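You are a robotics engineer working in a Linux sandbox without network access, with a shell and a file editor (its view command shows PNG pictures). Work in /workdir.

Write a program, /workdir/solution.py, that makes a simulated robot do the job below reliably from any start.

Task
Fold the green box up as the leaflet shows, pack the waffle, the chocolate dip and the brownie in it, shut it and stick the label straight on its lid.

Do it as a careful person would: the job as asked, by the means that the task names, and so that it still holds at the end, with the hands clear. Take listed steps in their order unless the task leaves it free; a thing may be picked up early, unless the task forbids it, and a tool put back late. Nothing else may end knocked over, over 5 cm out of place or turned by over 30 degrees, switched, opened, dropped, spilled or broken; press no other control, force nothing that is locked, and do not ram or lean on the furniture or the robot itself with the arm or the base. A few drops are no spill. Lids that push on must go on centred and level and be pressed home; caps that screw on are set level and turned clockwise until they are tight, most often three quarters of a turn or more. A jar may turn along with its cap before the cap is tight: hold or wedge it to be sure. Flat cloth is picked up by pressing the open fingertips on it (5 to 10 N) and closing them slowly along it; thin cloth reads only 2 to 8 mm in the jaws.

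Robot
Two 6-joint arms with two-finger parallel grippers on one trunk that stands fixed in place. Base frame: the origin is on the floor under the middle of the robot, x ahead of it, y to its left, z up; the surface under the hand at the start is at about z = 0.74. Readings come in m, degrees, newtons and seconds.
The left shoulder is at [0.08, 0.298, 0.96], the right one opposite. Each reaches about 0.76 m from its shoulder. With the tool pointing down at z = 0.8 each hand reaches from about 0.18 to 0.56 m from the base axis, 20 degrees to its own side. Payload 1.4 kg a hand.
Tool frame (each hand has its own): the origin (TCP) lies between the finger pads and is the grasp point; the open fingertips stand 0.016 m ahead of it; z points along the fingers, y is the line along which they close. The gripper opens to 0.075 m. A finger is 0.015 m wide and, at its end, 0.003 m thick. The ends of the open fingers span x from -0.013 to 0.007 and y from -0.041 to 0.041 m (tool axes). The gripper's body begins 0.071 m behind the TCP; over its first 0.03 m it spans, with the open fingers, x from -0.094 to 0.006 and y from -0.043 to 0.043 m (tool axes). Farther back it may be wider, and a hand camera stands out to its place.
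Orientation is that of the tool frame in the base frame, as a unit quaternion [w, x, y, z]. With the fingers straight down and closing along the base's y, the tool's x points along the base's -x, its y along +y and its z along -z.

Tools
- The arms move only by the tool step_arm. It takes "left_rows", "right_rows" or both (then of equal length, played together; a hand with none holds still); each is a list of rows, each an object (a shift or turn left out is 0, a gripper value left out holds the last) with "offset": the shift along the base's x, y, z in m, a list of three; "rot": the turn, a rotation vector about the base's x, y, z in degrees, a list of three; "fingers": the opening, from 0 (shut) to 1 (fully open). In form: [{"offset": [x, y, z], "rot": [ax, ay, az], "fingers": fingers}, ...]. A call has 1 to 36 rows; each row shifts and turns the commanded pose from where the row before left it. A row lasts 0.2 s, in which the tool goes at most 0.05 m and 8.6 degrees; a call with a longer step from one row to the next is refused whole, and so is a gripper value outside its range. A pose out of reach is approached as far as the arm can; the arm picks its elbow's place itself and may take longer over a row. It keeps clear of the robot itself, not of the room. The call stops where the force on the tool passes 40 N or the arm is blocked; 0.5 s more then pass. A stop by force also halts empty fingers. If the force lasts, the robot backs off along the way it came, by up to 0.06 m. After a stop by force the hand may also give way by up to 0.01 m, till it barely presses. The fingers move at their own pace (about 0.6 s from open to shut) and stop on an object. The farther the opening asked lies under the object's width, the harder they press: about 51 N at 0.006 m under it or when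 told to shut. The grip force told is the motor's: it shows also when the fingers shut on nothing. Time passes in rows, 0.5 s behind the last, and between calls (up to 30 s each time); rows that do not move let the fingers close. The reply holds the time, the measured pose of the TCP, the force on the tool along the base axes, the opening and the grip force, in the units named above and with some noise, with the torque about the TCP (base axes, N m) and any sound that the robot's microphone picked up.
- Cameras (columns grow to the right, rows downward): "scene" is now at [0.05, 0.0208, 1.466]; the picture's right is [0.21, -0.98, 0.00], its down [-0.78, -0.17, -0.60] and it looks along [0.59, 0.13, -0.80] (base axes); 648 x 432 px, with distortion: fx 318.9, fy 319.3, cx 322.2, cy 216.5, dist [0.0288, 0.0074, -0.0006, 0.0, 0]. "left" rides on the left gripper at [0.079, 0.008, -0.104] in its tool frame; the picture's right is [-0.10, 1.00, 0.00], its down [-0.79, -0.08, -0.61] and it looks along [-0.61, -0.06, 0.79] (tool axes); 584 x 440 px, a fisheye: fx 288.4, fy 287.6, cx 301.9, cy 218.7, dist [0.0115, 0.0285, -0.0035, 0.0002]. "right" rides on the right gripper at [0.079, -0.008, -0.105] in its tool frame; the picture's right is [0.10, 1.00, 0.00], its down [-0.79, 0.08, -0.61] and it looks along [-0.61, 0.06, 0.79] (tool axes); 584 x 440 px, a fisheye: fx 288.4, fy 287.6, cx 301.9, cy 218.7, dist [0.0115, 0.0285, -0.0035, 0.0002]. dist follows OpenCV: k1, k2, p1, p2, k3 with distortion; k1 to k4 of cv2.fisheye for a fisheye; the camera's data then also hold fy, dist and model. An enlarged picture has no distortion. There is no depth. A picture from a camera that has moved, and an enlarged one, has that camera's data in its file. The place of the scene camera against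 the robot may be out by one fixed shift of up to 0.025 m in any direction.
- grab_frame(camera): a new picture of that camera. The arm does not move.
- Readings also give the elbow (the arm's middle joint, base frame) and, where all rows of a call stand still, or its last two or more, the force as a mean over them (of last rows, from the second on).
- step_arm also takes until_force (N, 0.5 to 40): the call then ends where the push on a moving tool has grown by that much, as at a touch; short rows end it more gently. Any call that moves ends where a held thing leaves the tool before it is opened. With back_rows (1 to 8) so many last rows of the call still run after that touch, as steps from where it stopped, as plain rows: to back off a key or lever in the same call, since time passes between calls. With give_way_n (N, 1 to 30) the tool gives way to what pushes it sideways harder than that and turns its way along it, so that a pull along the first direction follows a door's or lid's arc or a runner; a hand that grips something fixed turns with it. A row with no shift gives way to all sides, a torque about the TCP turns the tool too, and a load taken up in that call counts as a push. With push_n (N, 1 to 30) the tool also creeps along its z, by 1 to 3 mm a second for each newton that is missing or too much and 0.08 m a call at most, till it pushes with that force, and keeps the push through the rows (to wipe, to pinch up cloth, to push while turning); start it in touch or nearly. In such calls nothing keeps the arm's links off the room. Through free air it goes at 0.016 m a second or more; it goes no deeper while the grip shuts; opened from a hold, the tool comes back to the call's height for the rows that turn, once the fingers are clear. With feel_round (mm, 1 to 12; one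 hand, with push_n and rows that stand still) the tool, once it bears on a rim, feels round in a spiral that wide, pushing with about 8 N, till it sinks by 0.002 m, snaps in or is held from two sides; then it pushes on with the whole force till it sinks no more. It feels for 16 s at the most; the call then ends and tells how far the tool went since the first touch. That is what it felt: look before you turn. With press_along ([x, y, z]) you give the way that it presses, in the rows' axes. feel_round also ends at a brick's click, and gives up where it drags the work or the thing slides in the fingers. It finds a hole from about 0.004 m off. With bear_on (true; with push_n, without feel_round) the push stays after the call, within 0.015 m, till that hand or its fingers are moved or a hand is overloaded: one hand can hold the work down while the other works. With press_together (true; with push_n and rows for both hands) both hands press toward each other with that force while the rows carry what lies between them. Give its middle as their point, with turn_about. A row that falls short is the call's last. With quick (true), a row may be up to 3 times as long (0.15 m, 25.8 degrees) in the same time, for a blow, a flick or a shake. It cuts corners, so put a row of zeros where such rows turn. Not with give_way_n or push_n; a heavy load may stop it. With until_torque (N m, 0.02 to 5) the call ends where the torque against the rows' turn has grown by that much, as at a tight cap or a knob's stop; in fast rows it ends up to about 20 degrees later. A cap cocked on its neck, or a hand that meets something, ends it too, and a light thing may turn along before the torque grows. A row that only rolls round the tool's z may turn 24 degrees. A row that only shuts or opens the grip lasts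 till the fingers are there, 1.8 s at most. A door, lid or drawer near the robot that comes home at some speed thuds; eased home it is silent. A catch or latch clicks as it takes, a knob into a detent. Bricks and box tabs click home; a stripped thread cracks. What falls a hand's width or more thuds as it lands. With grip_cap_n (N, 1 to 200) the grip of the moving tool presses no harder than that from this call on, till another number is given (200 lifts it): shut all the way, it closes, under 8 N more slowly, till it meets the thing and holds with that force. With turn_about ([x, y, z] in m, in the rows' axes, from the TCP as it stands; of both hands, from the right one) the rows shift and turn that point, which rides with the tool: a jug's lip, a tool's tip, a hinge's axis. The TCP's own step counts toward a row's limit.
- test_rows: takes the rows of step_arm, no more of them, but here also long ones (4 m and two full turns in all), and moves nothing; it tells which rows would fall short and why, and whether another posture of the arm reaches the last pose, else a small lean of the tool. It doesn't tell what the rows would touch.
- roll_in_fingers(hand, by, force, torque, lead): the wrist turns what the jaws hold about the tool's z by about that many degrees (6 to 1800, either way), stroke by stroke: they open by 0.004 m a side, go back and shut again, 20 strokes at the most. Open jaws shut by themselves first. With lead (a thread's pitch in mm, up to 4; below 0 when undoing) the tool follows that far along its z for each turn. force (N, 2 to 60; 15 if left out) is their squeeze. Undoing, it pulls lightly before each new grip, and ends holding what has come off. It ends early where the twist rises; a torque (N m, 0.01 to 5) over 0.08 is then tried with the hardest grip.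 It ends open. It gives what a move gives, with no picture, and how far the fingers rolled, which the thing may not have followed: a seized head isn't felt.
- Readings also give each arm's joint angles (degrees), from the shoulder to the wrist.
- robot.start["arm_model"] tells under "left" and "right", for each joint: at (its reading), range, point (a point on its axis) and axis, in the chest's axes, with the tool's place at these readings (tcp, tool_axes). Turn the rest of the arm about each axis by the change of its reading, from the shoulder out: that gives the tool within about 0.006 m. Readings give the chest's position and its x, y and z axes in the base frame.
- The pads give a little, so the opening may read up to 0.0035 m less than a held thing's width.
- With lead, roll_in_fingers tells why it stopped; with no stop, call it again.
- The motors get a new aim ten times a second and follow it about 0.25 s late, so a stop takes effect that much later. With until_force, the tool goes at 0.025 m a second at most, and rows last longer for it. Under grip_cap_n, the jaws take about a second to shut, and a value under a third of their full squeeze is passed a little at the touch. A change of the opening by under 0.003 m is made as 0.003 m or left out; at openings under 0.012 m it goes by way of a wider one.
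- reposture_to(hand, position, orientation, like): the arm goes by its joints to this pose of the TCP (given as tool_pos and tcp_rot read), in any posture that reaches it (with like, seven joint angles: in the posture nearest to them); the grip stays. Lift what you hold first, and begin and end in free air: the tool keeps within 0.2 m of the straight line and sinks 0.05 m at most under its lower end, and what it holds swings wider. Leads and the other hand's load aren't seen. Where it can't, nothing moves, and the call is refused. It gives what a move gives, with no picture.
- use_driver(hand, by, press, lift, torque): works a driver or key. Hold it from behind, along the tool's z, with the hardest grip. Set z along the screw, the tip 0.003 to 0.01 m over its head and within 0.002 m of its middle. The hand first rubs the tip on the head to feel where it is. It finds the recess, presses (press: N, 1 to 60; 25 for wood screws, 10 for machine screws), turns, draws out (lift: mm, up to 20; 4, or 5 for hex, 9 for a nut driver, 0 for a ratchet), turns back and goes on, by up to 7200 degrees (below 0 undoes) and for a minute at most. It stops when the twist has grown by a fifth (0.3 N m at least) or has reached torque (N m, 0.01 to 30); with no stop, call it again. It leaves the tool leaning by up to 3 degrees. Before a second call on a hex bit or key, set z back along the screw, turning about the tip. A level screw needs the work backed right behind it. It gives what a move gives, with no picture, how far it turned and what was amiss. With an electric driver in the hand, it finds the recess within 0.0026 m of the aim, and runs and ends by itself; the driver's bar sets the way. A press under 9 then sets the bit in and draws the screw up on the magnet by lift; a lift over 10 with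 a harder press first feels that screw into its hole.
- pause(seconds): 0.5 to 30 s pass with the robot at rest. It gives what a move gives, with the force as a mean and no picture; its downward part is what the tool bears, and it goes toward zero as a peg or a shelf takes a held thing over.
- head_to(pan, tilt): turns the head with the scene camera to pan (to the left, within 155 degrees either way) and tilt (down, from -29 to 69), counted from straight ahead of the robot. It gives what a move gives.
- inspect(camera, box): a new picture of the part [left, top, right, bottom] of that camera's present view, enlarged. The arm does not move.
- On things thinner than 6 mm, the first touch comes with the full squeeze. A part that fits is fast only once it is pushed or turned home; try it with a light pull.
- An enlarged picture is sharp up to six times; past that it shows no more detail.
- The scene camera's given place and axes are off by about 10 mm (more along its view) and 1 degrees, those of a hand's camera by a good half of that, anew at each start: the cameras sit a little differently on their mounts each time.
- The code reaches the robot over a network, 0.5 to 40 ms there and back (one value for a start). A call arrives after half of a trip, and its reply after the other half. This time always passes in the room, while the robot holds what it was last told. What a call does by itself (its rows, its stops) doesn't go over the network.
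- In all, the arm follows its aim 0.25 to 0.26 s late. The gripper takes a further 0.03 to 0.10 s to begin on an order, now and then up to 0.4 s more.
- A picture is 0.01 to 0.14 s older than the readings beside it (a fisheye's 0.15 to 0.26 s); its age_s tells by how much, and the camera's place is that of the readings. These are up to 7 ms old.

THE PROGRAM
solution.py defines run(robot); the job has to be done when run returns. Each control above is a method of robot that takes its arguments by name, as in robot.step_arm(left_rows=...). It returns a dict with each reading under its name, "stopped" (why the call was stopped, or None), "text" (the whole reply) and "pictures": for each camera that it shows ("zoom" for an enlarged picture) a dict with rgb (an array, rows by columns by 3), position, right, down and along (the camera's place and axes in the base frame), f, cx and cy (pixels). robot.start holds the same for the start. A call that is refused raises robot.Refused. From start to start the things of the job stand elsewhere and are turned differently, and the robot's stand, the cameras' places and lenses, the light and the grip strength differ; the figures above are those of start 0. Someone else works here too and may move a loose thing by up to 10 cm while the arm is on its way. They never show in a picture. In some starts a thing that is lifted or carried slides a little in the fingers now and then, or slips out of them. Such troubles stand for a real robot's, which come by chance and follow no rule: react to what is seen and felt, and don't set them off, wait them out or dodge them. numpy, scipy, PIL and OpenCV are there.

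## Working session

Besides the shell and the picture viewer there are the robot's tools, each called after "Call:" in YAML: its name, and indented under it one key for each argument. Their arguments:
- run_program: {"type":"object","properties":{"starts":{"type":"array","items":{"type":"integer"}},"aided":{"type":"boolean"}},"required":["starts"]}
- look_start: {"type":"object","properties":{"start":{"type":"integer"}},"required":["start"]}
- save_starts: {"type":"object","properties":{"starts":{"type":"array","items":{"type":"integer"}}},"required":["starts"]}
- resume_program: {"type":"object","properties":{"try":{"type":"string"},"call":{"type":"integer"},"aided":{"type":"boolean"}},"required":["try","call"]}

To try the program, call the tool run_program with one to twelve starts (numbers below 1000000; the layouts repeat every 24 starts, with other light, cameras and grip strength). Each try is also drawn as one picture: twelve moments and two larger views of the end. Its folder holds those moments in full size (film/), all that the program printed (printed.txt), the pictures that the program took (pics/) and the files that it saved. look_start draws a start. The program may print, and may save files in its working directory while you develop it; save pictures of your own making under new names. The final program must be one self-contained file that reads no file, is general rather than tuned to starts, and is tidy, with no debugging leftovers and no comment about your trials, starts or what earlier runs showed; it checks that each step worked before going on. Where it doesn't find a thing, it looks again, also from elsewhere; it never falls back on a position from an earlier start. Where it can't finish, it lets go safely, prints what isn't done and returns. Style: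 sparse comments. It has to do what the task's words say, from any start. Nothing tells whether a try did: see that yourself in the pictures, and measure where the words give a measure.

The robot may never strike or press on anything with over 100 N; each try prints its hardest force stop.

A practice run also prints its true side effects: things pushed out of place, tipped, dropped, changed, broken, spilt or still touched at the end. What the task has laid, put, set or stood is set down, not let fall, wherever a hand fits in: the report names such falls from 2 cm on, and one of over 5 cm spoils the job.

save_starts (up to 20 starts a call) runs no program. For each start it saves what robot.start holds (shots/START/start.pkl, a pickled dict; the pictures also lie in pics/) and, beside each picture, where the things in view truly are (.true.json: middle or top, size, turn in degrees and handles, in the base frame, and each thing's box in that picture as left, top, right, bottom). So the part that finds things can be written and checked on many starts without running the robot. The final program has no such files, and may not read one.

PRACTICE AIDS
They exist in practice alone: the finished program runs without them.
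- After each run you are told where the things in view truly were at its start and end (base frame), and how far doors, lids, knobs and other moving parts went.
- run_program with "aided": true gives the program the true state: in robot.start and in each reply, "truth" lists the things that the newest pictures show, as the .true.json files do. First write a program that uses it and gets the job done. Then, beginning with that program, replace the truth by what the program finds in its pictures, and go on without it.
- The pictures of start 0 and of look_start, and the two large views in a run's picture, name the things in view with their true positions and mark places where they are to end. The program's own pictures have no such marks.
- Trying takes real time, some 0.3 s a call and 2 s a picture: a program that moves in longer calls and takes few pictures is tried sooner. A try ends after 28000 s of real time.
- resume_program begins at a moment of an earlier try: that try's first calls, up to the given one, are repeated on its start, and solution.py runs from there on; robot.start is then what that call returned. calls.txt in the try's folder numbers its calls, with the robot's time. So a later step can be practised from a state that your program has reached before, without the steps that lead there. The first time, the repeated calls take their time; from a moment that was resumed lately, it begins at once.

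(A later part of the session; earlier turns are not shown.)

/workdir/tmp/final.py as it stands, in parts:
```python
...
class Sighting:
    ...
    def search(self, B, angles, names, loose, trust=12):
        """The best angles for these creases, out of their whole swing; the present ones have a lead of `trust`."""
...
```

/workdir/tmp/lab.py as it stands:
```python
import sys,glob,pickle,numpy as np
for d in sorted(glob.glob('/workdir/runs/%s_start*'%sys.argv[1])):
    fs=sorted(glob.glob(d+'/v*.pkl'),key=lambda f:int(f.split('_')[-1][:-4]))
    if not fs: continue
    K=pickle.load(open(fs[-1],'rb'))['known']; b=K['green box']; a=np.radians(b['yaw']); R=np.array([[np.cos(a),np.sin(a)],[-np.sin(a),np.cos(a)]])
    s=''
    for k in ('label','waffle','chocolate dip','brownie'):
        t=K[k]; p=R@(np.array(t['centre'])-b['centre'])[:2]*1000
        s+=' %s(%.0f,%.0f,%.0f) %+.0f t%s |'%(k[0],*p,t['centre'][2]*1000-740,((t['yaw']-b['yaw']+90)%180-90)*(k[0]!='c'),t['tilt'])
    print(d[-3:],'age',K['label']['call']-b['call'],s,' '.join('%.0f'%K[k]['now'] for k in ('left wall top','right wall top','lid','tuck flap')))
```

Call:
run_program:
  starts: [217,224,225,226,227,228,229,230,231,232,233,234]
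  aided: true

```text
start 217: the program ran to its end; ended at 1237 s after 770 calls; force stops 0; side effects: none; picture: runs/110_start217/film.png
truly, at the start (base frame, m): green box middle [0.412, 0.06, 0.741], turned -147.0 degrees; waffle middle [0.518, 0.432, 0.749], turned 133.0 degrees; green box inside top [0.414, 0.056, 0.743], turned -147.0 degrees; chocolate dip middle [0.34, 0.303, 0.748], turned 6.0 degrees; brownie middle [0.26, 0.512, 0.748], turned -56.0 degrees; label middle [0.467, -0.302, 0.815], turned -122.0 degrees; green box right wall top middle [0.264, -0.034, 0.741], turned to 0.0 degrees (shut 90.0, open 0.0); green box right outer wall middle [0.296, -0.014, 0.741], turned to 0.0 degrees (shut 90.0, open 0.0); green box right inner wall middle [0.234, -0.054, 0.741], turned to 0.0 degrees (shut 90.0, open 0.0); green box right back ear middle [0.355, -0.088, 0.741], turned to 0.0 degrees (shut 90.0, open 0.0); green box right front ear middle [0.254, 0.07, 0.741], turned to -0.0 degrees (shut 90.0, open 0.0); green box front wall middle [0.36, 0.14, 0.741], turned to 0.0 degrees (shut 90.0, open 0.0); green box left front ear middle [0.468, 0.208, 0.741], turned to -0.0 degrees (shut 90.0, open 0.0); green box back wall middle [0.463, -0.021, 0.741], turned to -0.0 degrees (shut 90.0, open 0.0); green box right lid wing middle [0.415, -0.164, 0.741], turned to 0.0 degrees (shut 90.0, open 0.0); green box lid middle [0.514, -0.1, 0.741], turned to -0.0 degrees (shut 90.0, open 0.0)
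truly, at the end (base frame, m): brownie middle [0.41, 0.065, 0.751], turned -87.0 degrees; label middle [0.435, 0.008, 0.809], turned -88.0 degrees; label feeder middle [0.499, -0.322, 0.777], turned -122.0 degrees; green box left wall top middle [0.426, 0.127, 0.81], turned to 88.2 degrees (shut 90.0, open 0.0); green box left outer wall middle [0.426, 0.131, 0.776], turned to 89.6 degrees (shut 90.0, open 0.0)
truly, parts that move: green box right wall top turns from 90 (shut) to 0 (open) degrees: 0 at the start, -0.1 to 99.3 on the way, 88.8 at the end; green box right outer wall turns from 90 (shut) to 0 (open) degrees: 0 at the start, 0 to 90.5 on the way, 89.6 at the end; green box right inner wall turns from 90 (shut) to 0 (open) degrees: 0 at the start, -1.7 to 110 on the way, 90.6 at the end; green box right back ear turns from 90 (shut) to 0 (open) degrees: 0 at the start, 0 to 172 on the way, 89.6 at the end; green box right front ear turns from 90 (shut) to 0 (open) degrees: -0 at the start, -78.9 to 172 on the way, 89.5 at the end; green box front wall turns from 90 (shut) to 0 (open) degrees: 0 at the start, 0 to 162.1 on the way, 89.2 at the end; green box left front ear turns from 90 (shut) to 0 (open) degrees: -0 at the start, -78.9 to 172 on the way, 89.5 at the end; green box back wall turns from 90 (shut) to 0 (open) degrees: -0 at the start, -0 to 92.2 on the way, 91.1 at the end

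start 224: the program ran to its end; ended at 1386 s after 859 calls; force stops 0; side effects: none; picture: runs/110_start224/film.png
truly, at the start (base frame, m): green box middle [0.393, -0.035, 0.741], turned -96.0 degrees; waffle middle [0.613, 0.253, 0.749], turned 59.0 degrees; green box inside top [0.397, -0.035, 0.743], turned -96.0 degrees; chocolate dip middle [0.513, 0.387, 0.748], turned 101.0 degrees; brownie middle [0.4, 0.296, 0.748], turned 111.0 degrees; label middle [0.363, -0.458, 0.815], turned -65.0 degrees; green box right front ear middle [0.286, -0.151, 0.741], turned to -0.0 degrees (shut 90.0, open 0.0); green box left inner wall middle [0.416, 0.176, 0.741], turned to 0.0 degrees (shut 90.0, open 0.0); green box left wall top middle [0.412, 0.139, 0.741], turned to 0.0 degrees (shut 90.0, open 0.0); green box left front ear middle [0.313, 0.102, 0.741], turned to -0.0 degrees (shut 90.0, open 0.0); green box right outer wall middle [0.379, -0.171, 0.741], turned to 0.0 degrees (shut 90.0, open 0.0); green box front wall middle [0.299, -0.024, 0.741], turned to 0.0 degrees (shut 90.0, open 0.0); green box left outer wall middle [0.408, 0.102, 0.741], turned to 0.0 degrees (shut 90.0, open 0.0); green box right wall top middle [0.375, -0.208, 0.741], turned to 0.0 degrees (shut 90.0, open 0.0); green box right inner wall middle [0.371, -0.245, 0.741], turned to 0.0 degrees (shut 90.0, open 0.0); green box right back ear middle [0.473, -0.172, 0.741], turned to 0.0 degrees (shut 90.0, open 0.0)
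truly, at the end (base frame, m): green box inside top [0.471, 0.016, 0.743], turned -80.0 degrees; brownie middle [0.442, 0.046, 0.751], turned 100.0 degrees; label middle [0.474, -0.003, 0.809], turned -81.0 degrees; label feeder middle [0.398, -0.441, 0.777], turned -65.0 degrees
truly, parts that move: green box right front ear turns from 90 (shut) to 0 (open) degrees: -0 at the start, -78.9 to 172 on the way, 89.5 at the end; green box left inner wall turns from 90 (shut) to 0 (open) degrees: 0 at the start, 0 to 110.5 on the way, 89.7 at the end; green box left wall top turns from 90 (shut) to 0 (open) degrees: 0 at the start, -0.2 to 99.1 on the way, 89.7 at the end; green box left front ear turns from 90 (shut) to 0 (open) degrees: -0 at the start, -78.9 to 172 on the way, 89.5 at the end; green box right outer wall turns from 90 (shut) to 0 (open) degrees: 0 at the start, 0 to 90.8 on the way, 89.6 at the end; green box front wall turns from 90 (shut) to 0 (open) degrees: 0 at the start, 0 to 162.1 on the way, 89.2 at the end; green box left outer wall turns from 90 (shut) to 0 (open) degrees: 0 at the start, 0 to 90.5 on the way, 89.6 at the end; green box right wall top turns from 90 (shut) to 0 (open) degrees: 0 at the start, 0 to 96.3 on the way, 88.6 at the end

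start 225: the program ran to its end; ended at 1127 s after 746 calls; force stops 0; side effects: none; picture: runs/110_start225/film.png
truly, at the start (base frame, m): green box middle [0.397, -0.025, 0.741], turned -87.0 degrees; waffle middle [0.607, 0.253, 0.749], turned -78.0 degrees; green box inside top [0.401, -0.025, 0.743], turned -87.0 degrees; chocolate dip middle [0.5, 0.401, 0.748], turned 154.0 degrees; brownie middle [0.375, 0.326, 0.748], turned -4.0 degrees; label middle [0.546, -0.444, 0.815], turned -97.0 degrees; green box right front ear middle [0.31, -0.158, 0.741], turned to -0.0 degrees (shut 90.0, open 0.0); green box front wall middle [0.301, -0.031, 0.741], turned to 0.0 degrees (shut 90.0, open 0.0); green box left inner wall middle [0.384, 0.186, 0.741], turned to 0.0 degrees (shut 90.0, open 0.0); green box right outer wall middle [0.405, -0.163, 0.741], turned to 0.0 degrees (shut 90.0, open 0.0); green box left wall top middle [0.386, 0.149, 0.741], turned to 0.0 degrees (shut 90.0, open 0.0); green box right wall top middle [0.407, -0.2, 0.741], turned to 0.0 degrees (shut 90.0, open 0.0); green box left outer wall middle [0.389, 0.112, 0.741], turned to 0.0 degrees (shut 90.0, open 0.0); green box right inner wall middle [0.409, -0.237, 0.741], turned to 0.0 degrees (shut 90.0, open 0.0); green box left front ear middle [0.295, 0.096, 0.741], turned to -0.0 degrees (shut 90.0, open 0.0); green box right back ear middle [0.498, -0.147, 0.741], turned to 0.0 degrees (shut 90.0, open 0.0)
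truly, at the end (base frame, m): brownie middle [0.412, 0.057, 0.751], turned -89.0 degrees; label middle [0.436, 0.001, 0.809], turned -89.0 degrees; label feeder middle [0.583, -0.449, 0.777], turned -97.0 degrees; green box left wall top middle [0.431, 0.118, 0.81], turned to 88.3 degrees (shut 90.0, open 0.0); green box left outer wall middle [0.431, 0.122, 0.776], turned to 89.6 degrees (shut 90.0, open 0.0)
truly, parts that move: green box right front ear turns from 90 (shut) to 0 (open) degrees: -0 at the start, -78.9 to 172 on the way, 89.5 at the end; green box front wall turns from 90 (shut) to 0 (open) degrees: 0 at the start, 0 to 162.1 on the way, 89.2 at the end; green box left inner wall turns from 90 (shut) to 0 (open) degrees: 0 at the start, 0 to 109.7 on the way, 91.1 at the end; green box right outer wall turns from 90 (shut) to 0 (open) degrees: 0 at the start, 0 to 90.5 on the way, 89.6 at the end; green box left wall top turns from 90 (shut) to 0 (open) degrees: 0 at the start, -0.2 to 99.1 on the way, 88.3 at the end; green box right wall top turns from 90 (shut) to 0 (open) degrees: 0 at the start, 0 to 98.5 on the way, 87.6 at the end; green box left outer wall turns from 90 (shut) to 0 (open) degrees: 0 at the start, -0.7 to 90.5 on the way, 89.6 at the end; green box right inner wall turns from 90 (shut) to 0 (open) degrees: 0 at the start, 0 to 110.5 on the way, 91.8 at the end

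start 226: the program ran to its end; ended at 1223 s after 767 calls; force stops 0; side effects: none; picture: runs/110_start226/film.png
truly, at the start (base frame, m): green box middle [0.471, 0.067, 0.741], turned -149.0 degrees; waffle middle [0.503, 0.398, 0.749], turned -54.0 degrees; green box inside top [0.473, 0.064, 0.743], turned -149.0 degrees; chocolate dip middle [0.256, 0.273, 0.748], turned -82.0 degrees; brownie middle [0.369, 0.347, 0.748], turned -104.0 degrees; label middle [0.292, -0.34, 0.815], turned -125.0 degrees; green box front wall middle [0.422, 0.149, 0.741], turned to 0.0 degrees (shut 90.0, open 0.0); green box right inner wall middle [0.29, -0.042, 0.741], turned to 0.0 degrees (shut 90.0, open 0.0); green box right front ear middle [0.314, 0.082, 0.741], turned to -0.0 degrees (shut 90.0, open 0.0); green box right wall top middle [0.321, -0.023, 0.741], turned to 0.0 degrees (shut 90.0, open 0.0); green box right outer wall middle [0.353, -0.004, 0.741], turned to 0.0 degrees (shut 90.0, open 0.0); green box right back ear middle [0.411, -0.079, 0.741], turned to 0.0 degrees (shut 90.0, open 0.0); green box left front ear middle [0.532, 0.214, 0.741], turned to -0.0 degrees (shut 90.0, open 0.0); green box right lid wing middle [0.469, -0.156, 0.741], turned to 0.0 degrees (shut 90.0, open 0.0); green box left outer wall middle [0.589, 0.138, 0.741], turned to 0.0 degrees (shut 90.0, open 0.0); green box back wall middle [0.521, -0.015, 0.741], turned to -0.0 degrees (shut 90.0, open 0.0)
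truly, at the end (base frame, m): brownie middle [0.424, 0.056, 0.751], turned -89.0 degrees; label middle [0.443, -0.003, 0.809], turned -89.0 degrees; label feeder middle [0.323, -0.362, 0.777], turned -125.0 degrees; green box left wall top middle [0.443, 0.121, 0.81], turned to 87.9 degrees (shut 90.0, open 0.0)
truly, parts that move: green box front wall turns from 90 (shut) to 0 (open) degrees: 0 at the start, -0.1 to 162.1 on the way, 89.2 at the end; green box right inner wall turns from 90 (shut) to 0 (open) degrees: 0 at the start, 0 to 111.2 on the way, 91.2 at the end; green box right front ear turns from 90 (shut) to 0 (open) degrees: -0 at the start, -78.9 to 172 on the way, 89.5 at the end; green box right wall top turns from 90 (shut) to 0 (open) degrees: 0 at the start, -0.2 to 98.5 on the way, 88.2 at the end; green box right outer wall turns from 90 (shut) to 0 (open) degrees: 0 at the start, -0.1 to 90.8 on the way, 89.6 at the end; green box right back ear turns from 90 (shut) to 0 (open) degrees: 0 at the start, 0 to 172 on the way, 89.6 at the end; green box left front ear turns from 90 (shut) to 0 (open) degrees: -0 at the start, -78.9 to 172 on the way, 89.5 at the end; green box right lid wing turns from 90 (shut) to 0 (open) degrees: 0 at the start, -2.6 to 171.7 on the way, 89.1 at the end

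start 227: the program ran to its end; ended at 1286 s after 807 calls; force stops 0; side effects: none; picture: runs/110_start227/film.png
truly, at the start (base frame, m): green box middle [0.448, -0.016, 0.741], turned -63.0 degrees; waffle middle [0.581, 0.381, 0.749], turned -44.0 degrees; green box inside top [0.452, -0.014, 0.743], turned -63.0 degrees; chocolate dip middle [0.414, 0.352, 0.748], turned -133.0 degrees; brownie middle [0.294, 0.272, 0.748], turned -159.0 degrees; label middle [0.438, -0.421, 0.815], turned -57.0 degrees; label feeder middle [0.47, -0.4, 0.777], turned -57.0 degrees; green box right front ear middle [0.421, -0.172, 0.741], turned to -0.0 degrees (shut 90.0, open 0.0); green box right inner wall middle [0.543, -0.205, 0.741], turned to 0.0 degrees (shut 90.0, open 0.0); green box right wall top middle [0.527, -0.172, 0.741], turned to 0.0 degrees (shut 90.0, open 0.0); green box right outer wall middle [0.51, -0.139, 0.741], turned to 0.0 degrees (shut 90.0, open 0.0); green box left inner wall middle [0.353, 0.173, 0.741], turned to 0.0 degrees (shut 90.0, open 0.0); green box front wall middle [0.363, -0.058, 0.741], turned to 0.0 degrees (shut 90.0, open 0.0)
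truly, at the end (base frame, m): brownie middle [0.448, 0.047, 0.751], turned -81.0 degrees; label middle [0.476, -0.007, 0.809], turned -83.0 degrees; label feeder middle [0.47, -0.4, 0.777], turned -57.0 degrees
truly, parts that move: green box right front ear turns from 90 (shut) to 0 (open) degrees: -0 at the start, -78.9 to 172 on the way, 89.5 at the end; green box right inner wall turns from 90 (shut) to 0 (open) degrees: 0 at the start, -0.5 to 109.7 on the way, 91.7 at the end; green box right wall top turns from 90 (shut) to 0 (open) degrees: 0 at the start, 0 to 99 on the way, 87.7 at the end; green box right outer wall turns from 90 (shut) to 0 (open) degrees: 0 at the start, 0 to 90.5 on the way, 89.6 at the end; green box left inner wall turns from 90 (shut) to 0 (open) degrees: 0 at the start, 0 to 107.9 on the way, 91.2 at the end; green box front wall turns from 90 (shut) to 0 (open) degrees: 0 at the start, 0 to 162.1 on the way, 89.5 at the end; green box left wall top turns from 90 (shut) to 0 (open) degrees: 0 at the start, -0.2 to 99.1 on the way, 88.2 at the end; green box left front ear turns from 90 (shut) to 0 (open) degrees: -0 at the start, -78.9 to 172 on the way, 89.5 at the end

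start 228: the program ran to its end; ended at 1290 s after 804 calls; force stops 0; side effects: none; picture: runs/110_start228/film.png
truly, at the start (base frame, m): green box middle [0.416, -0.099, 0.741], turned -109.0 degrees; waffle middle [0.456, 0.343, 0.749], turned 160.0 degrees; green box inside top [0.419, -0.101, 0.743], turned -109.0 degrees; chocolate dip middle [0.369, 0.178, 0.748], turned 71.0 degrees; brownie middle [0.471, 0.228, 0.748], turned -139.0 degrees; label middle [0.6, -0.385, 0.815], turned -108.0 degrees; green box front wall middle [0.325, -0.069, 0.741], turned to 0.0 degrees (shut 90.0, open 0.0); green box right front ear middle [0.286, -0.19, 0.741], turned to -0.0 degrees (shut 90.0, open 0.0); green box right outer wall middle [0.372, -0.229, 0.741], turned to 0.0 degrees (shut 90.0, open 0.0); green box left front ear middle [0.367, 0.052, 0.741], turned to -0.0 degrees (shut 90.0, open 0.0); green box right wall top middle [0.36, -0.265, 0.741], turned to 0.0 degrees (shut 90.0, open 0.0); green box back wall middle [0.506, -0.13, 0.741], turned to -0.0 degrees (shut 90.0, open 0.0); green box left outer wall middle [0.46, 0.031, 0.741], turned to 0.0 degrees (shut 90.0, open 0.0); green box right inner wall middle [0.348, -0.3, 0.741], turned to 0.0 degrees (shut 90.0, open 0.0); green box right back ear middle [0.464, -0.25, 0.741], turned to 0.0 degrees (shut 90.0, open 0.0); green box left wall top middle [0.472, 0.066, 0.741], turned to 0.0 degrees (shut 90.0, open 0.0)
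truly, at the end (base frame, m): chocolate dip middle [0.408, -0.03, 0.751], turned 54.0 degrees; brownie middle [0.407, 0.055, 0.751], turned -87.0 degrees; label middle [0.433, -0.002, 0.809], turned -86.0 degrees; green box left wall top middle [0.424, 0.119, 0.81], turned to 88.8 degrees (shut 90.0, open 0.0); green box left outer wall middle [0.423, 0.123, 0.776], turned to 89.6 degrees (shut 90.0, open 0.0)
truly, parts that move: green box front wall turns from 90 (shut) to 0 (open) degrees: 0 at the start, 0 to 162.1 on the way, 89.2 at the end; green box right front ear turns from 90 (shut) to 0 (open) degrees: -0 at the start, -78.9 to 172 on the way, 89.5 at the end; green box right outer wall turns from 90 (shut) to 0 (open) degrees: 0 at the start, 0 to 90.7 on the way, 89.6 at the end; green box left front ear turns from 90 (shut) to 0 (open) degrees: -0 at the start, -78.9 to 172 on the way, 89.5 at the end; green box right wall top turns from 90 (shut) to 0 (open) degrees: 0 at the start, -0.1 to 99.1 on the way, 89.9 at the end; green box back wall turns from 90 (shut) to 0 (open) degrees: -0 at the start, -0 to 92.2 on the way, 91.1 at the end; green box left outer wall turns from 90 (shut) to 0 (open) degrees: 0 at the start, -0.9 to 90.5 on the way, 89.6 at the end; green box right inner wall turns from 90 (shut) to 0 (open) degrees: 0 at the start, 0 to 111.3 on the way, 89.5 at the end

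start 229: the program ran to its end; ended at 1361 s after 876 calls; force stops 0; side effects: none; picture: runs/110_start229/film.png
truly, at the start (base frame, m): green box middle [0.551, 0.025, 0.741], turned 59.0 degrees; waffle middle [0.537, 0.402, 0.749], turned -91.0 degrees; green box inside top [0.547, 0.027, 0.743], turned 59.0 degrees; chocolate dip middle [0.41, 0.321, 0.748], turned 25.0 degrees; brownie middle [0.736, 0.359, 0.748], turned -4.0 degrees; label middle [0.44, -0.296, 0.815], turned -92.0 degrees; label feeder middle [0.478, -0.297, 0.777], turned -92.0 degrees; green box tuck flap middle [0.311, 0.169, 0.741], turned to -0.0 degrees (shut 90.0, open 0.0); green box right lid wing middle [0.449, 0.223, 0.741], turned to 0.0 degrees (shut 90.0, open 0.0); green box lid middle [0.388, 0.123, 0.741], turned to -0.0 degrees (shut 90.0, open 0.0); green box left lid wing middle [0.327, 0.022, 0.741], turned to 0.0 degrees (shut 90.0, open 0.0); green box right back ear middle [0.536, 0.183, 0.741], turned to 0.0 degrees (shut 90.0, open 0.0); green box back wall middle [0.469, 0.074, 0.741], turned to -0.0 degrees (shut 90.0, open 0.0); green box left inner wall middle [0.441, -0.156, 0.741], turned to 0.0 degrees (shut 90.0, open 0.0); green box left back ear middle [0.404, -0.036, 0.741], turned to 0.0 degrees (shut 90.0, open 0.0); green box left wall top middle [0.46, -0.125, 0.741], turned to 0.0 degrees (shut 90.0, open 0.0)
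truly, at the end (base frame, m): brownie middle [0.414, 0.043, 0.751], turned -90.0 degrees; label middle [0.433, -0.012, 0.809], turned -90.0 degrees; label feeder middle [0.478, -0.297, 0.777], turned -92.0 degrees; green box left wall top middle [0.433, 0.108, 0.81], turned to 88.8 degrees (shut 90.0, open 0.0)
truly, parts that move: green box tuck flap turns from 90 (shut) to 0 (open) degrees: -0 at the start, -0 to 136 on the way, 88.5 at the end; green box right lid wing turns from 90 (shut) to 0 (open) degrees: 0 at the start, -1.3 to 169.7 on the way, 89.1 at the end; green box lid turns from 90 (shut) to 0 (open) degrees: -0 at the start, -4.7 to 91.1 on the way, 91.1 at the end; green box left lid wing turns from 90 (shut) to 0 (open) degrees: 0 at the start, -1.5 to 169.3 on the way, 89.1 at the end; green box right back ear turns from 90 (shut) to 0 (open) degrees: 0 at the start, 0 to 172 on the way, 89.6 at the end; green box back wall turns from 90 (shut) to 0 (open) degrees: -0 at the start, -0 to 92.2 on the way, 91.1 at the end; green box left inner wall turns from 90 (shut) to 0 (open) degrees: 0 at the start, 0 to 111.3 on the way, 90.6 at the end; green box left back ear turns from 90 (shut) to 0 (open) degrees: 0 at the start, 0 to 172 on the way, 89.5 at the end

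start 230: the program ran to its end; ended at 1211 s after 746 calls; force stops 0; side effects: none; picture: runs/110_start230/film.png
truly, at the start (base frame, m): green box middle [0.504, -0.05, 0.741], turned 31.0 degrees; waffle middle [0.531, 0.29, 0.749], turned 174.0 degrees; green box inside top [0.502, -0.047, 0.743], turned 31.0 degrees; chocolate dip middle [0.48, 0.394, 0.748], turned -39.0 degrees; brownie middle [0.372, 0.419, 0.748], turned 159.0 degrees; label middle [0.413, -0.37, 0.815], turned -90.0 degrees; label feeder middle [0.451, -0.37, 0.777], turned -90.0 degrees; green box left front ear middle [0.443, -0.197, 0.741], turned to -0.0 degrees (shut 90.0, open 0.0); green box left inner wall middle [0.323, -0.159, 0.741], turned to 0.0 degrees (shut 90.0, open 0.0); green box left wall top middle [0.354, -0.14, 0.741], turned to 0.0 degrees (shut 90.0, open 0.0); green box left outer wall middle [0.386, -0.121, 0.741], turned to 0.0 degrees (shut 90.0, open 0.0); green box front wall middle [0.553, -0.132, 0.741], turned to 0.0 degrees (shut 90.0, open 0.0)
truly, at the end (base frame, m): brownie middle [0.413, 0.056, 0.751], turned 89.0 degrees; label middle [0.436, 0.001, 0.809], turned -93.0 degrees; label feeder middle [0.451, -0.37, 0.777], turned -90.0 degrees; green box left wall top middle [0.435, 0.121, 0.81], turned to 89.5 degrees (shut 90.0, open 0.0)
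truly, parts that move: green box left front ear turns from 90 (shut) to 0 (open) degrees: -0 at the start, -78.9 to 172 on the way, 89.5 at the end; green box left inner wall turns from 90 (shut) to 0 (open) degrees: 0 at the start, 0 to 109.2 on the way, 89.9 at the end; green box left wall top turns from 90 (shut) to 0 (open) degrees: 0 at the start, -0.2 to 99.2 on the way, 89.5 at the end; green box left outer wall turns from 90 (shut) to 0 (open) degrees: 0 at the start, -0.1 to 90.5 on the way, 89.6 at the end; green box front wall turns from 90 (shut) to 0 (open) degrees: 0 at the start, 0 to 162.1 on the way, 89.2 at the end; green box tuck flap turns from 90 (shut) to 0 (open) degrees: -0 at the start, -0 to 140.9 on the way, 88.5 at the end; green box left back ear turns from 90 (shut) to 0 (open) degrees: 0 at the start, 0 to 172 on the way, 89.5 at the end; green box back wall turns from 90 (shut) to 0 (open) degrees: -0 at the start, -0 to 92.2 on the way, 91.1 at the end

start 231: the program ran to its end; ended at 1226 s after 752 calls; force stops 0; side effects: none; picture: runs/110_start231/film.png
truly, at the start (base frame, m): green box middle [0.461, -0.039, 0.741], turned -118.0 degrees; waffle middle [0.745, 0.226, 0.749], turned 78.0 degrees; green box inside top [0.465, -0.041, 0.743], turned -118.0 degrees; chocolate dip middle [0.415, 0.287, 0.748], turned -85.0 degrees; brownie middle [0.294, 0.381, 0.748], turned 167.0 degrees; label middle [0.388, -0.398, 0.815], turned -96.0 degrees; green box right front ear middle [0.319, -0.107, 0.741], turned to -0.0 degrees (shut 90.0, open 0.0); green box right outer wall middle [0.397, -0.16, 0.741], turned to 0.0 degrees (shut 90.0, open 0.0); green box front wall middle [0.377, 0.006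, 0.741], turned to 0.0 degrees (shut 90.0, open 0.0); green box right wall top middle [0.38, -0.193, 0.741], turned to 0.0 degrees (shut 90.0, open 0.0); green box right inner wall middle [0.363, -0.226, 0.741], turned to 0.0 degrees (shut 90.0, open 0.0); green box right back ear middle [0.485, -0.195, 0.741], turned to 0.0 degrees (shut 90.0, open 0.0); green box back wall middle [0.546, -0.083, 0.741], turned to -0.0 degrees (shut 90.0, open 0.0); green box left front ear middle [0.438, 0.118, 0.741], turned to -0.0 degrees (shut 90.0, open 0.0); green box left outer wall middle [0.526, 0.083, 0.741], turned to 0.0 degrees (shut 90.0, open 0.0); green box right lid wing middle [0.575, -0.231, 0.741], turned to 0.0 degrees (shut 90.0, open 0.0)
truly, at the end (base frame, m): brownie middle [0.414, 0.054, 0.751], turned 90.0 degrees; label middle [0.438, -0.001, 0.81], turned -91.0 degrees; label feeder middle [0.425, -0.402, 0.777], turned -96.0 degrees; green box left wall top middle [0.433, 0.118, 0.809], turned to 91.0 degrees (shut 90.0, open 0.0)
truly, parts that move: green box right front ear turns from 90 (shut) to 0 (open) degrees: -0 at the start, -78.9 to 172 on the way, 89.5 at the end; green box right outer wall turns from 90 (shut) to 0 (open) degrees: 0 at the start, 0 to 91 on the way, 89.6 at the end; green box front wall turns from 90 (shut) to 0 (open) degrees: 0 at the start, 0 to 162 on the way, 89.2 at the end; green box right wall top turns from 90 (shut) to 0 (open) degrees: 0 at the start, 0 to 98.6 on the way, 89.6 at the end; green box right inner wall turns from 90 (shut) to 0 (open) degrees: 0 at the start, 0 to 111.2 on the way, 89.8 at the end; green box right back ear turns from 90 (shut) to 0 (open) degrees: 0 at the start, 0 to 172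 on the way, 89.6 at the end; green box back wall turns from 90 (shut) to 0 (open) degrees: -0 at the start, -0 to 92.2 on the way, 91.1 at the end; green box left front ear turns from 90 (shut) to 0 (open) degrees: -0 at the start, -78.9 to 172 on the way, 89.5 at the end

start 232: the program ran to its end; ended at 1223 s after 785 calls; force stops 0; side effects: none; picture: runs/110_start232/film.png
truly, at the start (base frame, m): green box middle [0.481, 0.034, 0.741], turned -150.0 degrees; waffle middle [0.568, 0.347, 0.749], turned -28.0 degrees; green box inside top [0.483, 0.03, 0.743], turned -150.0 degrees; chocolate dip middle [0.375, 0.432, 0.748], turned 8.0 degrees; brownie middle [0.316, 0.316, 0.748], turned 173.0 degrees; label middle [0.313, -0.264, 0.815], turned -103.0 degrees; green box right front ear middle [0.324, 0.05, 0.741], turned to -0.0 degrees (shut 90.0, open 0.0); green box right inner wall middle [0.299, -0.073, 0.741], turned to 0.0 degrees (shut 90.0, open 0.0); green box right wall top middle [0.33, -0.055, 0.741], turned to 0.0 degrees (shut 90.0, open 0.0); green box right outer wall middle [0.363, -0.036, 0.741], turned to 0.0 degrees (shut 90.0, open 0.0); green box right back ear middle [0.419, -0.112, 0.741], turned to 0.0 degrees (shut 90.0, open 0.0); green box front wall middle [0.433, 0.116, 0.741], turned to 0.0 degrees (shut 90.0, open 0.0); label feeder middle [0.35, -0.273, 0.777], turned -103.0 degrees; green box back wall middle [0.53, -0.049, 0.741], turned to -0.0 degrees (shut 90.0, open 0.0); green box left front ear middle [0.543, 0.18, 0.741], turned to -0.0 degrees (shut 90.0, open 0.0); green box right lid wing middle [0.476, -0.19, 0.741], turned to 0.0 degrees (shut 90.0, open 0.0)
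truly, at the end (base frame, m): brownie middle [0.409, 0.058, 0.751], turned -87.0 degrees; label middle [0.433, -0.005, 0.809], turned -89.0 degrees; label feeder middle [0.35, -0.273, 0.777], turned -103.0 degrees; green box left wall top middle [0.428, 0.117, 0.81], turned to 87.9 degrees (shut 90.0, open 0.0); green box left outer wall middle [0.428, 0.12, 0.776], turned to 89.6 degrees (shut 90.0, open 0.0)
truly, parts that move: green box right front ear turns from 90 (shut) to 0 (open) degrees: -0 at the start, -78.9 to 172 on the way, 89.5 at the end; green box right inner wall turns from 90 (shut) to 0 (open) degrees: 0 at the start, 0 to 114.2 on the way, 91.3 at the end; green box right wall top turns from 90 (shut) to 0 (open) degrees: 0 at the start, -0.2 to 98.8 on the way, 88.1 at the end; green box right outer wall turns from 90 (shut) to 0 (open) degrees: 0 at the start, 0 to 90.8 on the way, 89.6 at the end; green box right back ear turns from 90 (shut) to 0 (open) degrees: 0 at the start, 0 to 172 on the way, 89.6 at the end; green box front wall turns from 90 (shut) to 0 (open) degrees: 0 at the start, -0.1 to 162.1 on the way, 89.2 at the end; green box back wall turns from 90 (shut) to 0 (open) degrees: -0 at the start, -0 to 92.3 on the way, 91.1 at the end; green box left front ear turns from 90 (shut) to 0 (open) degrees: -0 at the start, -78.9 to 172 on the way, 89.5 at the end

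start 233: the program ran to its end; ended at 1203 s after 760 calls; force stops 0; side effects: none; picture: runs/110_start233/film.png
truly, at the start (base frame, m): green box middle [0.479, -0.018, 0.741], turned -134.0 degrees; waffle middle [0.573, 0.286, 0.749], turned 78.0 degrees; green box inside top [0.482, -0.02, 0.743], turned -134.0 degrees; chocolate dip middle [0.322, 0.403, 0.748], turned 96.0 degrees; brownie middle [0.45, 0.238, 0.748], turned 65.0 degrees; label middle [0.484, -0.41, 0.815], turned -121.0 degrees; green box left front ear middle [0.5, 0.14, 0.741], turned to -0.0 degrees (shut 90.0, open 0.0); green box front wall middle [0.411, 0.049, 0.741], turned to 0.0 degrees (shut 90.0, open 0.0); label feeder middle [0.517, -0.43, 0.777], turned -121.0 degrees; green box right inner wall middle [0.332, -0.17, 0.741], turned to 0.0 degrees (shut 90.0, open 0.0); green box left outer wall middle [0.575, 0.081, 0.741], turned to 0.0 degrees (shut 90.0, open 0.0); green box left wall top middle [0.601, 0.108, 0.741], turned to 0.0 degrees (shut 90.0, open 0.0); green box left inner wall middle [0.626, 0.135, 0.741], turned to 0.0 degrees (shut 90.0, open 0.0); green box right front ear middle [0.323, -0.044, 0.741], turned to -0.0 degrees (shut 90.0, open 0.0); green box right wall top middle [0.358, -0.143, 0.741], turned to 0.0 degrees (shut 90.0, open 0.0); green box right back ear middle [0.459, -0.175, 0.741], turned to 0.0 degrees (shut 90.0, open 0.0)
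truly, at the end (base frame, m): brownie middle [0.426, 0.041, 0.751], turned 90.0 degrees; label middle [0.445, -0.015, 0.809], turned -90.0 degrees; label feeder middle [0.517, -0.43, 0.777], turned -121.0 degrees; green box left wall top middle [0.445, 0.107, 0.809], turned to 90.6 degrees (shut 90.0, open 0.0)
truly, parts that move: green box left front ear turns from 90 (shut) to 0 (open) degrees: -0 at the start, -78.9 to 172 on the way, 89.5 at the end; green box front wall turns from 90 (shut) to 0 (open) degrees: 0 at the start, 0 to 162.1 on the way, 89.2 at the end; green box right inner wall turns from 90 (shut) to 0 (open) degrees: 0 at the start, 0 to 112.5 on the way, 91.5 at the end; green box left outer wall turns from 90 (shut) to 0 (open) degrees: 0 at the start, -0.9 to 90.4 on the way, 89.6 at the end; green box left wall top turns from 90 (shut) to 0 (open) degrees: 0 at the start, -0.1 to 99.4 on the way, 90.6 at the end; green box left inner wall turns from 90 (shut) to 0 (open) degrees: 0 at the start, 0 to 111.2 on the way, 88.8 at the end; green box right front ear turns from 90 (shut) to 0 (open) degrees: -0 at the start, -78.9 to 172 on the way, 89.5 at the end; green box right wall top turns from 90 (shut) to 0 (open) degrees: 0 at the start, 0 to 98.7 on the way, 87.9 at the end

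start 234: the program ran to its end; ended at 1424 s after 923 calls; force stops 0; side effects: none; picture: runs/110_start234/film.png
truly, at the start (base frame, m): green box middle [0.403, 0.075, 0.741], turned -122.0 degrees; waffle middle [0.64, 0.273, 0.749], turned -68.0 degrees; green box inside top [0.407, 0.073, 0.743], turned -122.0 degrees; chocolate dip middle [0.495, 0.377, 0.748], turned 37.0 degrees; brownie middle [0.392, 0.342, 0.748], turned 45.0 degrees; label middle [0.479, -0.347, 0.815], turned -115.0 degrees; green box right wall top middle [0.31, -0.073, 0.741], turned to 0.0 degrees (shut 90.0, open 0.0); green box right outer wall middle [0.33, -0.042, 0.741], turned to 0.0 degrees (shut 90.0, open 0.0); green box right front ear middle [0.256, 0.017, 0.741], turned to -0.0 degrees (shut 90.0, open 0.0); green box right inner wall middle [0.291, -0.104, 0.741], turned to 0.0 degrees (shut 90.0, open 0.0); green box left front ear middle [0.391, 0.233, 0.741], turned to -0.0 degrees (shut 90.0, open 0.0); green box right back ear middle [0.415, -0.083, 0.741], turned to 0.0 degrees (shut 90.0, open 0.0); green box front wall middle [0.323, 0.126, 0.741], turned to 0.0 degrees (shut 90.0, open 0.0); green box left outer wall middle [0.477, 0.191, 0.741], turned to 0.0 degrees (shut 90.0, open 0.0); green box back wall middle [0.484, 0.024, 0.741], turned to -0.0 degrees (shut 90.0, open 0.0); green box left wall top middle [0.496, 0.223, 0.741], turned to 0.0 degrees (shut 90.0, open 0.0)
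truly, at the end (base frame, m): brownie middle [0.422, 0.043, 0.751], turned 87.0 degrees; label middle [0.438, -0.02, 0.809], turned -94.0 degrees; label feeder middle [0.513, -0.363, 0.777], turned -115.0 degrees; green box right wall top middle [0.433, -0.095, 0.81], turned to 88.6 degrees (shut 90.0, open 0.0); green box left wall top middle [0.445, 0.105, 0.81], turned to 88.8 degrees (shut 90.0, open 0.0)
truly, parts that move: green box right wall top turns from 90 (shut) to 0 (open) degrees: 0 at the start, -0.2 to 93 on the way, 88.6 at the end; green box right outer wall turns from 90 (shut) to 0 (open) degrees: 0 at the start, 0 to 91.1 on the way, 89.6 at the end; green box right front ear turns from 90 (shut) to 0 (open) degrees: -0 at the start, -78.9 to 172 on the way, 89.5 at the end; green box right inner wall turns from 90 (shut) to 0 (open) degrees: 0 at the start, 0 to 112.2 on the way, 90.8 at the end; green box left front ear turns from 90 (shut) to 0 (open) degrees: -0 at the start, -78.9 to 172 on the way, 89.5 at the end; green box right back ear turns from 90 (shut) to 0 (open) degrees: 0 at the start, 0 to 172 on the way, 89.6 at the end; green box front wall turns from 90 (shut) to 0 (open) degrees: 0 at the start, 0 to 161.9 on the way, 89.2 at the end; green box left outer wall turns from 90 (shut) to 0 (open) degrees: 0 at the start, -0.7 to 90.5 on the way, 89.6 at the end
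```

```bash
cd /workdir; grep -c DONE runs/110*/log.txt | cut -c10- | tr '\n' ' '; echo; grep "trying\|GAVE\|STOPPED" runs/110*/log.txt | cut -c10-150 | head -30; python3 tmp/lab.py 110 | cut -c1-200; grep -h "set down" runs/110*/log.txt | sed -E 's/.*tip \[ *([-0-9.]+) +([-0-9.]+) +([-0-9.]+) *\] err \[ *([-0-9.]+) +([-0-9.]+) +([-0-9.]+) *\] F \[ *([-0-9.]+) +([-0-9.]+) +([-0-9.]+) *\] (g.*)/\1 \2 \6 \9/' | awk '!($1>-100&&$1<100&&$2<60&&$2>-60){printf "%s/%s ", $3,$4}'; echo; grep -h "gripped brownie" runs/110*/log.txt | awk '{printf "%s/%s ", $(NF-1),$NF}'; echo; sed -n '/CKPT free/,/CKPT right/p' runs/110_start224/log.txt | sed -E 's/box \[[^|]*\|//' | cut -c1-190 | head -50
```

```text
start217/log.txt:1 start224/log.txt:1 start225/log.txt:1 start226/log.txt:1 start227/log.txt:1 start228/log.txt:1 start229/log.txt:1 start230/log.txt:1 start231/log.txt:1 start232/log.txt:1 start233/log.txt:1 start234/log.txt:1 
start228/log.txt:[527] STOPPED stopped in row 4 (left hand): the held thing left the tool; the commanded pose is now the measured one
start228/log.txt:[532] trying the food has slipped out or met something
start232/log.txt:[128] STOPPED stopped in row 3 (left hand): the held thing left the tool; the commanded pose is now the measured one
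start232/log.txt:[129] trying the food has slipped out or met something
start233/log.txt:[575] STOPPED stopped in row 3 (right hand): the held thing left the tool; the commanded pose is now the measured one
217 age 0  l(19,3,69) -1 t2 | w(-6,31,12) +0 t0 | c(48,-24,11) -0 t0 | b(-39,-19,11) +0 t0 | 88 89 91 89
224 age 0  l(20,4,69) -1 t2 | w(-8,32,12) +0 t0 | c(53,-18,11) -0 t0 | b(-34,-19,11) +0 t0 | 90 89 91 89
225 age 0  l(17,4,69) +1 t2 | w(-9,31,12) +1 t0 | c(54,-20,13) +0 t4 | b(-39,-20,11) +1 t0 | 88 88 91 89
226 age 0  l(24,-1,69) +0 t2 | w(-4,32,12) +0 t0 | c(48,-19,13) -0 t4 | b(-35,-19,11) +0 t0 | 88 88 91 89
227 age 0  l(25,0,69) -2 t2 | w(5,10,12) -11 t0 | c(48,-51,13) -0 t4 | b(-33,-19,11) +0 t0 | 88 88 91 88
228 age 0  l(21,3,69) +1 t2 | w(-6,31,12) +0 t0 | c(48,-24,11) -0 t0 | b(-37,-20,11) +0 t0 | 89 90 91 89
229 age 0  l(20,-0,69) +0 t2 | w(-11,32,12) +0 t0 | c(43,-22,11) -0 t0 | b(-35,-19,11) +0 t0 | 89 87 91 89
230 age 0  l(20,6,69) -1 t2 | w(-5,37,12) +2 t0 | c(51,-16,11) +0 t0 | b(-34,-19,11) +1 t0 | 90 88 91 88
231 age 0  l(19,4,70) -1 t4 | w(-9,31,12) +1 t0 | c(49,-23,11) -0 t0 | b(-36,-20,11) +0 t0 | 91 90 91 89
232 age 0  l(22,1,70) -1 t3 | w(-12,31,12) +0 t0 | c(52,-19,13) -0 t4 | b(-42,-21,11) +1 t0 | 88 88 91 89
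233 age 0  l(22,-1,69) -1 t2 | w(-3,31,12) +0 t0 | c(44,-24,11) -0 t0 | b(-34,-19,11) -1 t0 | 91 88 91 88
234 age 0  l(25,0,69) -1 t2 | w(-2,32,12) +0 t0 | c(46,-24,11) -0 t0 | b(-37,-19,11) +0 t0 | 89 89 91 89
-0.9/3. 2./4. 1.7/6. 9.3/3. 6./4. 2.7/4. 6.1/1. 2.3/6. -1.3/4. 2.4/2. 2.2/3. -0.5/1. -0.1/2. 1.5/2. 1.7/2. 2.8/1. 6.3/2. 4.5/2. -0.3/2. 2.9/5. 3.1/1. 7.9/1. -0./2. 2.3/2. 1.2/1. 1.1/3. 7.6/1. 8.4/1. 1.8/1. 
g2.8/w40 g3.3/w57 g2.2/w40 g1.9/w57 g2.5/w39 g3.0/w56 g2.9/w42 g4.0/w55 g3.9/w55 g3.8/w55 g3.4/w55 g3.5/w55 g3.3/w38 g2.2/w56 g3.1/w57 g4.1/w39 g4.7/w56 g1.2/w41 g2.8/w39 g3.2/w56 g3.8/w56 g3.7/w56 g3.1/w57 g3.6/w55 
[381] CKPT free call 381
[381] least -5
[384] aim right [-1.6  0.9  2.1] 0.23
[386] roll  feL=92 beL=99 oL=30 tL=28 iL=5 beR=95 oR=74 tR=36 iR=7 wR=1 r tip [132.8  18.8  95.7] err [-2.   0.8 -0.8] F [ 2. -3.  1.] g0.0 w62
[387] roll  feL=92 beL=99 oL=30 tL=28 feR=91 beR=95 oR=90 tR=46 iR=9 wR=1 r tip [91.7 16.  74.9] err [-3.8 -2.  -1.6] F [ 2. -1.  2.] g0.0 w63
[388] roll  feL=92 beL=100 oL=30 tL=28 feR=95 beR=102 oR=91 tR=48 iR=11 r tip [86.5 15.  73.1] err [-0.5 -3.   3.1] F [10. -5.  7.] g2.0 w48
[389] roll  feL=92 beL=101 oL=30 tL=28 feR=96 beR=105 oR=91 tR=63 iR=13 wR=-2 r tip [86.  15.  67.2] err [-4.1 -3.   5.3] F [7. 0. 8.] g3.9 w37
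[390] roll  feL=92 beL=101 oL=30 tL=28 iL=5 feR=91 beR=92 oR=90 tR=93 iR=44 r tip [80.4 13.1 37.9] err [-6.4 -4.9 -7. ] F [ 4. -0.  5.] g1.4 w37
[391] roll  feL=92 beL=101 oL=30 tL=28 iL=5 feR=90 beR=92 oR=90 tR=95 iR=50 r tip [75.8 15.2 16.7] err [-13.1  -2.8  -1.5] F [ 3. -2.  3.] g1.0 w49
[394] shut  feL=92 beL=100 oL=30 tL=28 iL=5 feR=90 beR=90 oR=90 tR=70 iR=110 r tip [92.6 17.2 15. ] err [ 3.7 -0.8 -3.1] F [ 4. -3.  6.] g32.5 w10
[397] TEXT heard: click, click
[397] down 2  feL=92 beL=101 oL=30 tL=28 iL=5 feR=90 beR=90 oR=90 tR=80 iR=100 r tip [92.9 15.8 14.9] err [-7.1 -2.2 -7.1] F [-3.  2. 10.] g8.2 w10
[399] leaned 2  feL=92 beL=100 oL=30 tL=28 iL=5 feR=90 beR=90 oR=90 tR=80 iR=100 r tip [96.4 19.  13.5] err [ -3.6 -11.   -3.5] F [-2.  0.  1.] g7.3 w9
[400] palm 2  feL=92 beL=100 oL=30 tL=28 iL=5 feR=90 beR=90 oR=90 tR=87 iR=94 r tip [95.  21.2 13.7] err [-5.  -8.8  3.7] F [-0. -6. 22.] g7.8 w10
[401] palm 2  feL=92 beL=100 oL=30 tL=28 iL=5 feR=90 beR=90 oR=90 tR=90 iR=91 r tip [96.2 19.   9.3] err [ -3.8 -11.   -0.7] F [-1. -2. 29.] g6.9 w9
[402] palm 2  feL=92 beL=100 oL=30 tL=28 iL=5 feR=90 beR=90 oR=90 tR=90 iR=91 r tip [95.9 18.1  7.9] err [ -4.1 -11.9  -2.1] F [ 1. -3. 33.] g7.2 w9
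[411] look outerL topL [434, 49] -91  F=88 B=88 feL=89/86 beL=99 oL=31/30 tL=32/28  1647/122 
[411] CKPT right call 411
```

```bash
cd /workdir && grep -B3 -A6 "trying" runs/110_start232/log.txt | cut -c1-215; echo; grep -B3 -A4 "trying" runs/110_start228/log.txt | cut -c1-215; python3 - <<'P'
import re,glob
out=[]
for f in sorted(glob.glob('/workdir/runs/110*/log.txt')):
    last=None
    for l in open(f):
        m=re.search(r'gripped (\w)',l)
        if m: last=m[1]
        if 'set down' in l:
            u,v=map(float,re.search(r'tip \[ *(\S+) +(\S+)',l).groups())
            m=re.search(last+r'\[\d+, \d+, (\d+)\],-?\d+,t(\d+)',l)
            if (abs(u)>100 or abs(v)>60) and m: out.append('%s%s/t%s'%(last,int(m[1])-748,m[2]))
print(*out)
P
```

```text
[117] close brownie 0.81 [-2.  4. -2.] -0.6
[126] gripped brownie w[583, 370, 749],-29,t0 c[375, 432, 748],8,t0 b[317, 318, 748],172,t0 l[313, -264, 815],-103,t0 l tip [-240.7 -110.7    0.4] err [-1.   0.8  0.5] F [0. 2. 0.] g1.2 w41
[128] STOPPED stopped in row 3 (left hand): the held thing left the tool; the commanded pose is now the measured one
[129] trying the food has slipped out or met something
[138] aim left [ 0.2  0.  -0.7] 0.33
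[139] look  [424, 79] -91   2149/12 
[140] survey w[581, 369],151 e6/1 c[375, 431],2 e4/0 b[318, 318],171 e3/1 l[321, -261],-104 e3/2 packed
[143] close brownie 0.82 [-1.  0. -3.] 1.7
[153] gripped brownie w[583, 370, 749],-29,t0 c[375, 432, 748],8,t0 b[317, 318, 748],171,t0 l[313, -264, 815],-103,t0 l tip [-241.6 -109.1    0.9] err [-0.4  2.5  0.8] F [-1. -1.  1.] g2.8 w39
[157] set down w[583, 370, 749],-29,t0 c[375, 432, 748],8,t0 b[312, 326, 749],-130,t1 l[313, -264, 815],-103,t0 l tip [-252.4 -115.3    1.4] err [ 0.8 -3.3 -0. ] F [-1. -0.  2.] g2.8 w39

[526] gripped brownie w[499, 43, 752],114,t0 c[471, -23, 753],73,t4 b[583, 293, 748],-139,t0 l[600, -385, 815],-108,t0 l tip [-198.4  209.2    6.2] err [-0.2 -1.7  0.6] F [ 1.  5. -0.] g3.4 w55
[527] STOPPED stopped in row 4 (left hand): the held thing left the tool; the commanded pose is now the measured one
[528] route left via 24 spare 4 least 12
[532] trying the food has slipped out or met something
[541] aim left [-0.1 -1.2  0.5] 0.21
[542] look  [474, 23] -66   978/69 
[543] survey b[584, 287],41 e4/0 l[596, -384],-109 e5/1 packed c w
[546] close brownie 0.78 [ 1.  0. -9.] 0.5
c0/t0 b0/t0 b0/t0 c1/t0 w1/t0 b1/t1 w5/t1 b0/t0 c1/t0 c1/t0 w1/t0 w3/t1 b3/t1 c4/t1 c5/t1 w4/t1 b0/t0 w1/t0 c1/t0 b0/t0 w4/t1 w10/t1 b1/t1 w1/t0 b3/t1 b0/t0 w1/t0 w7/t1 w2/t1
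```

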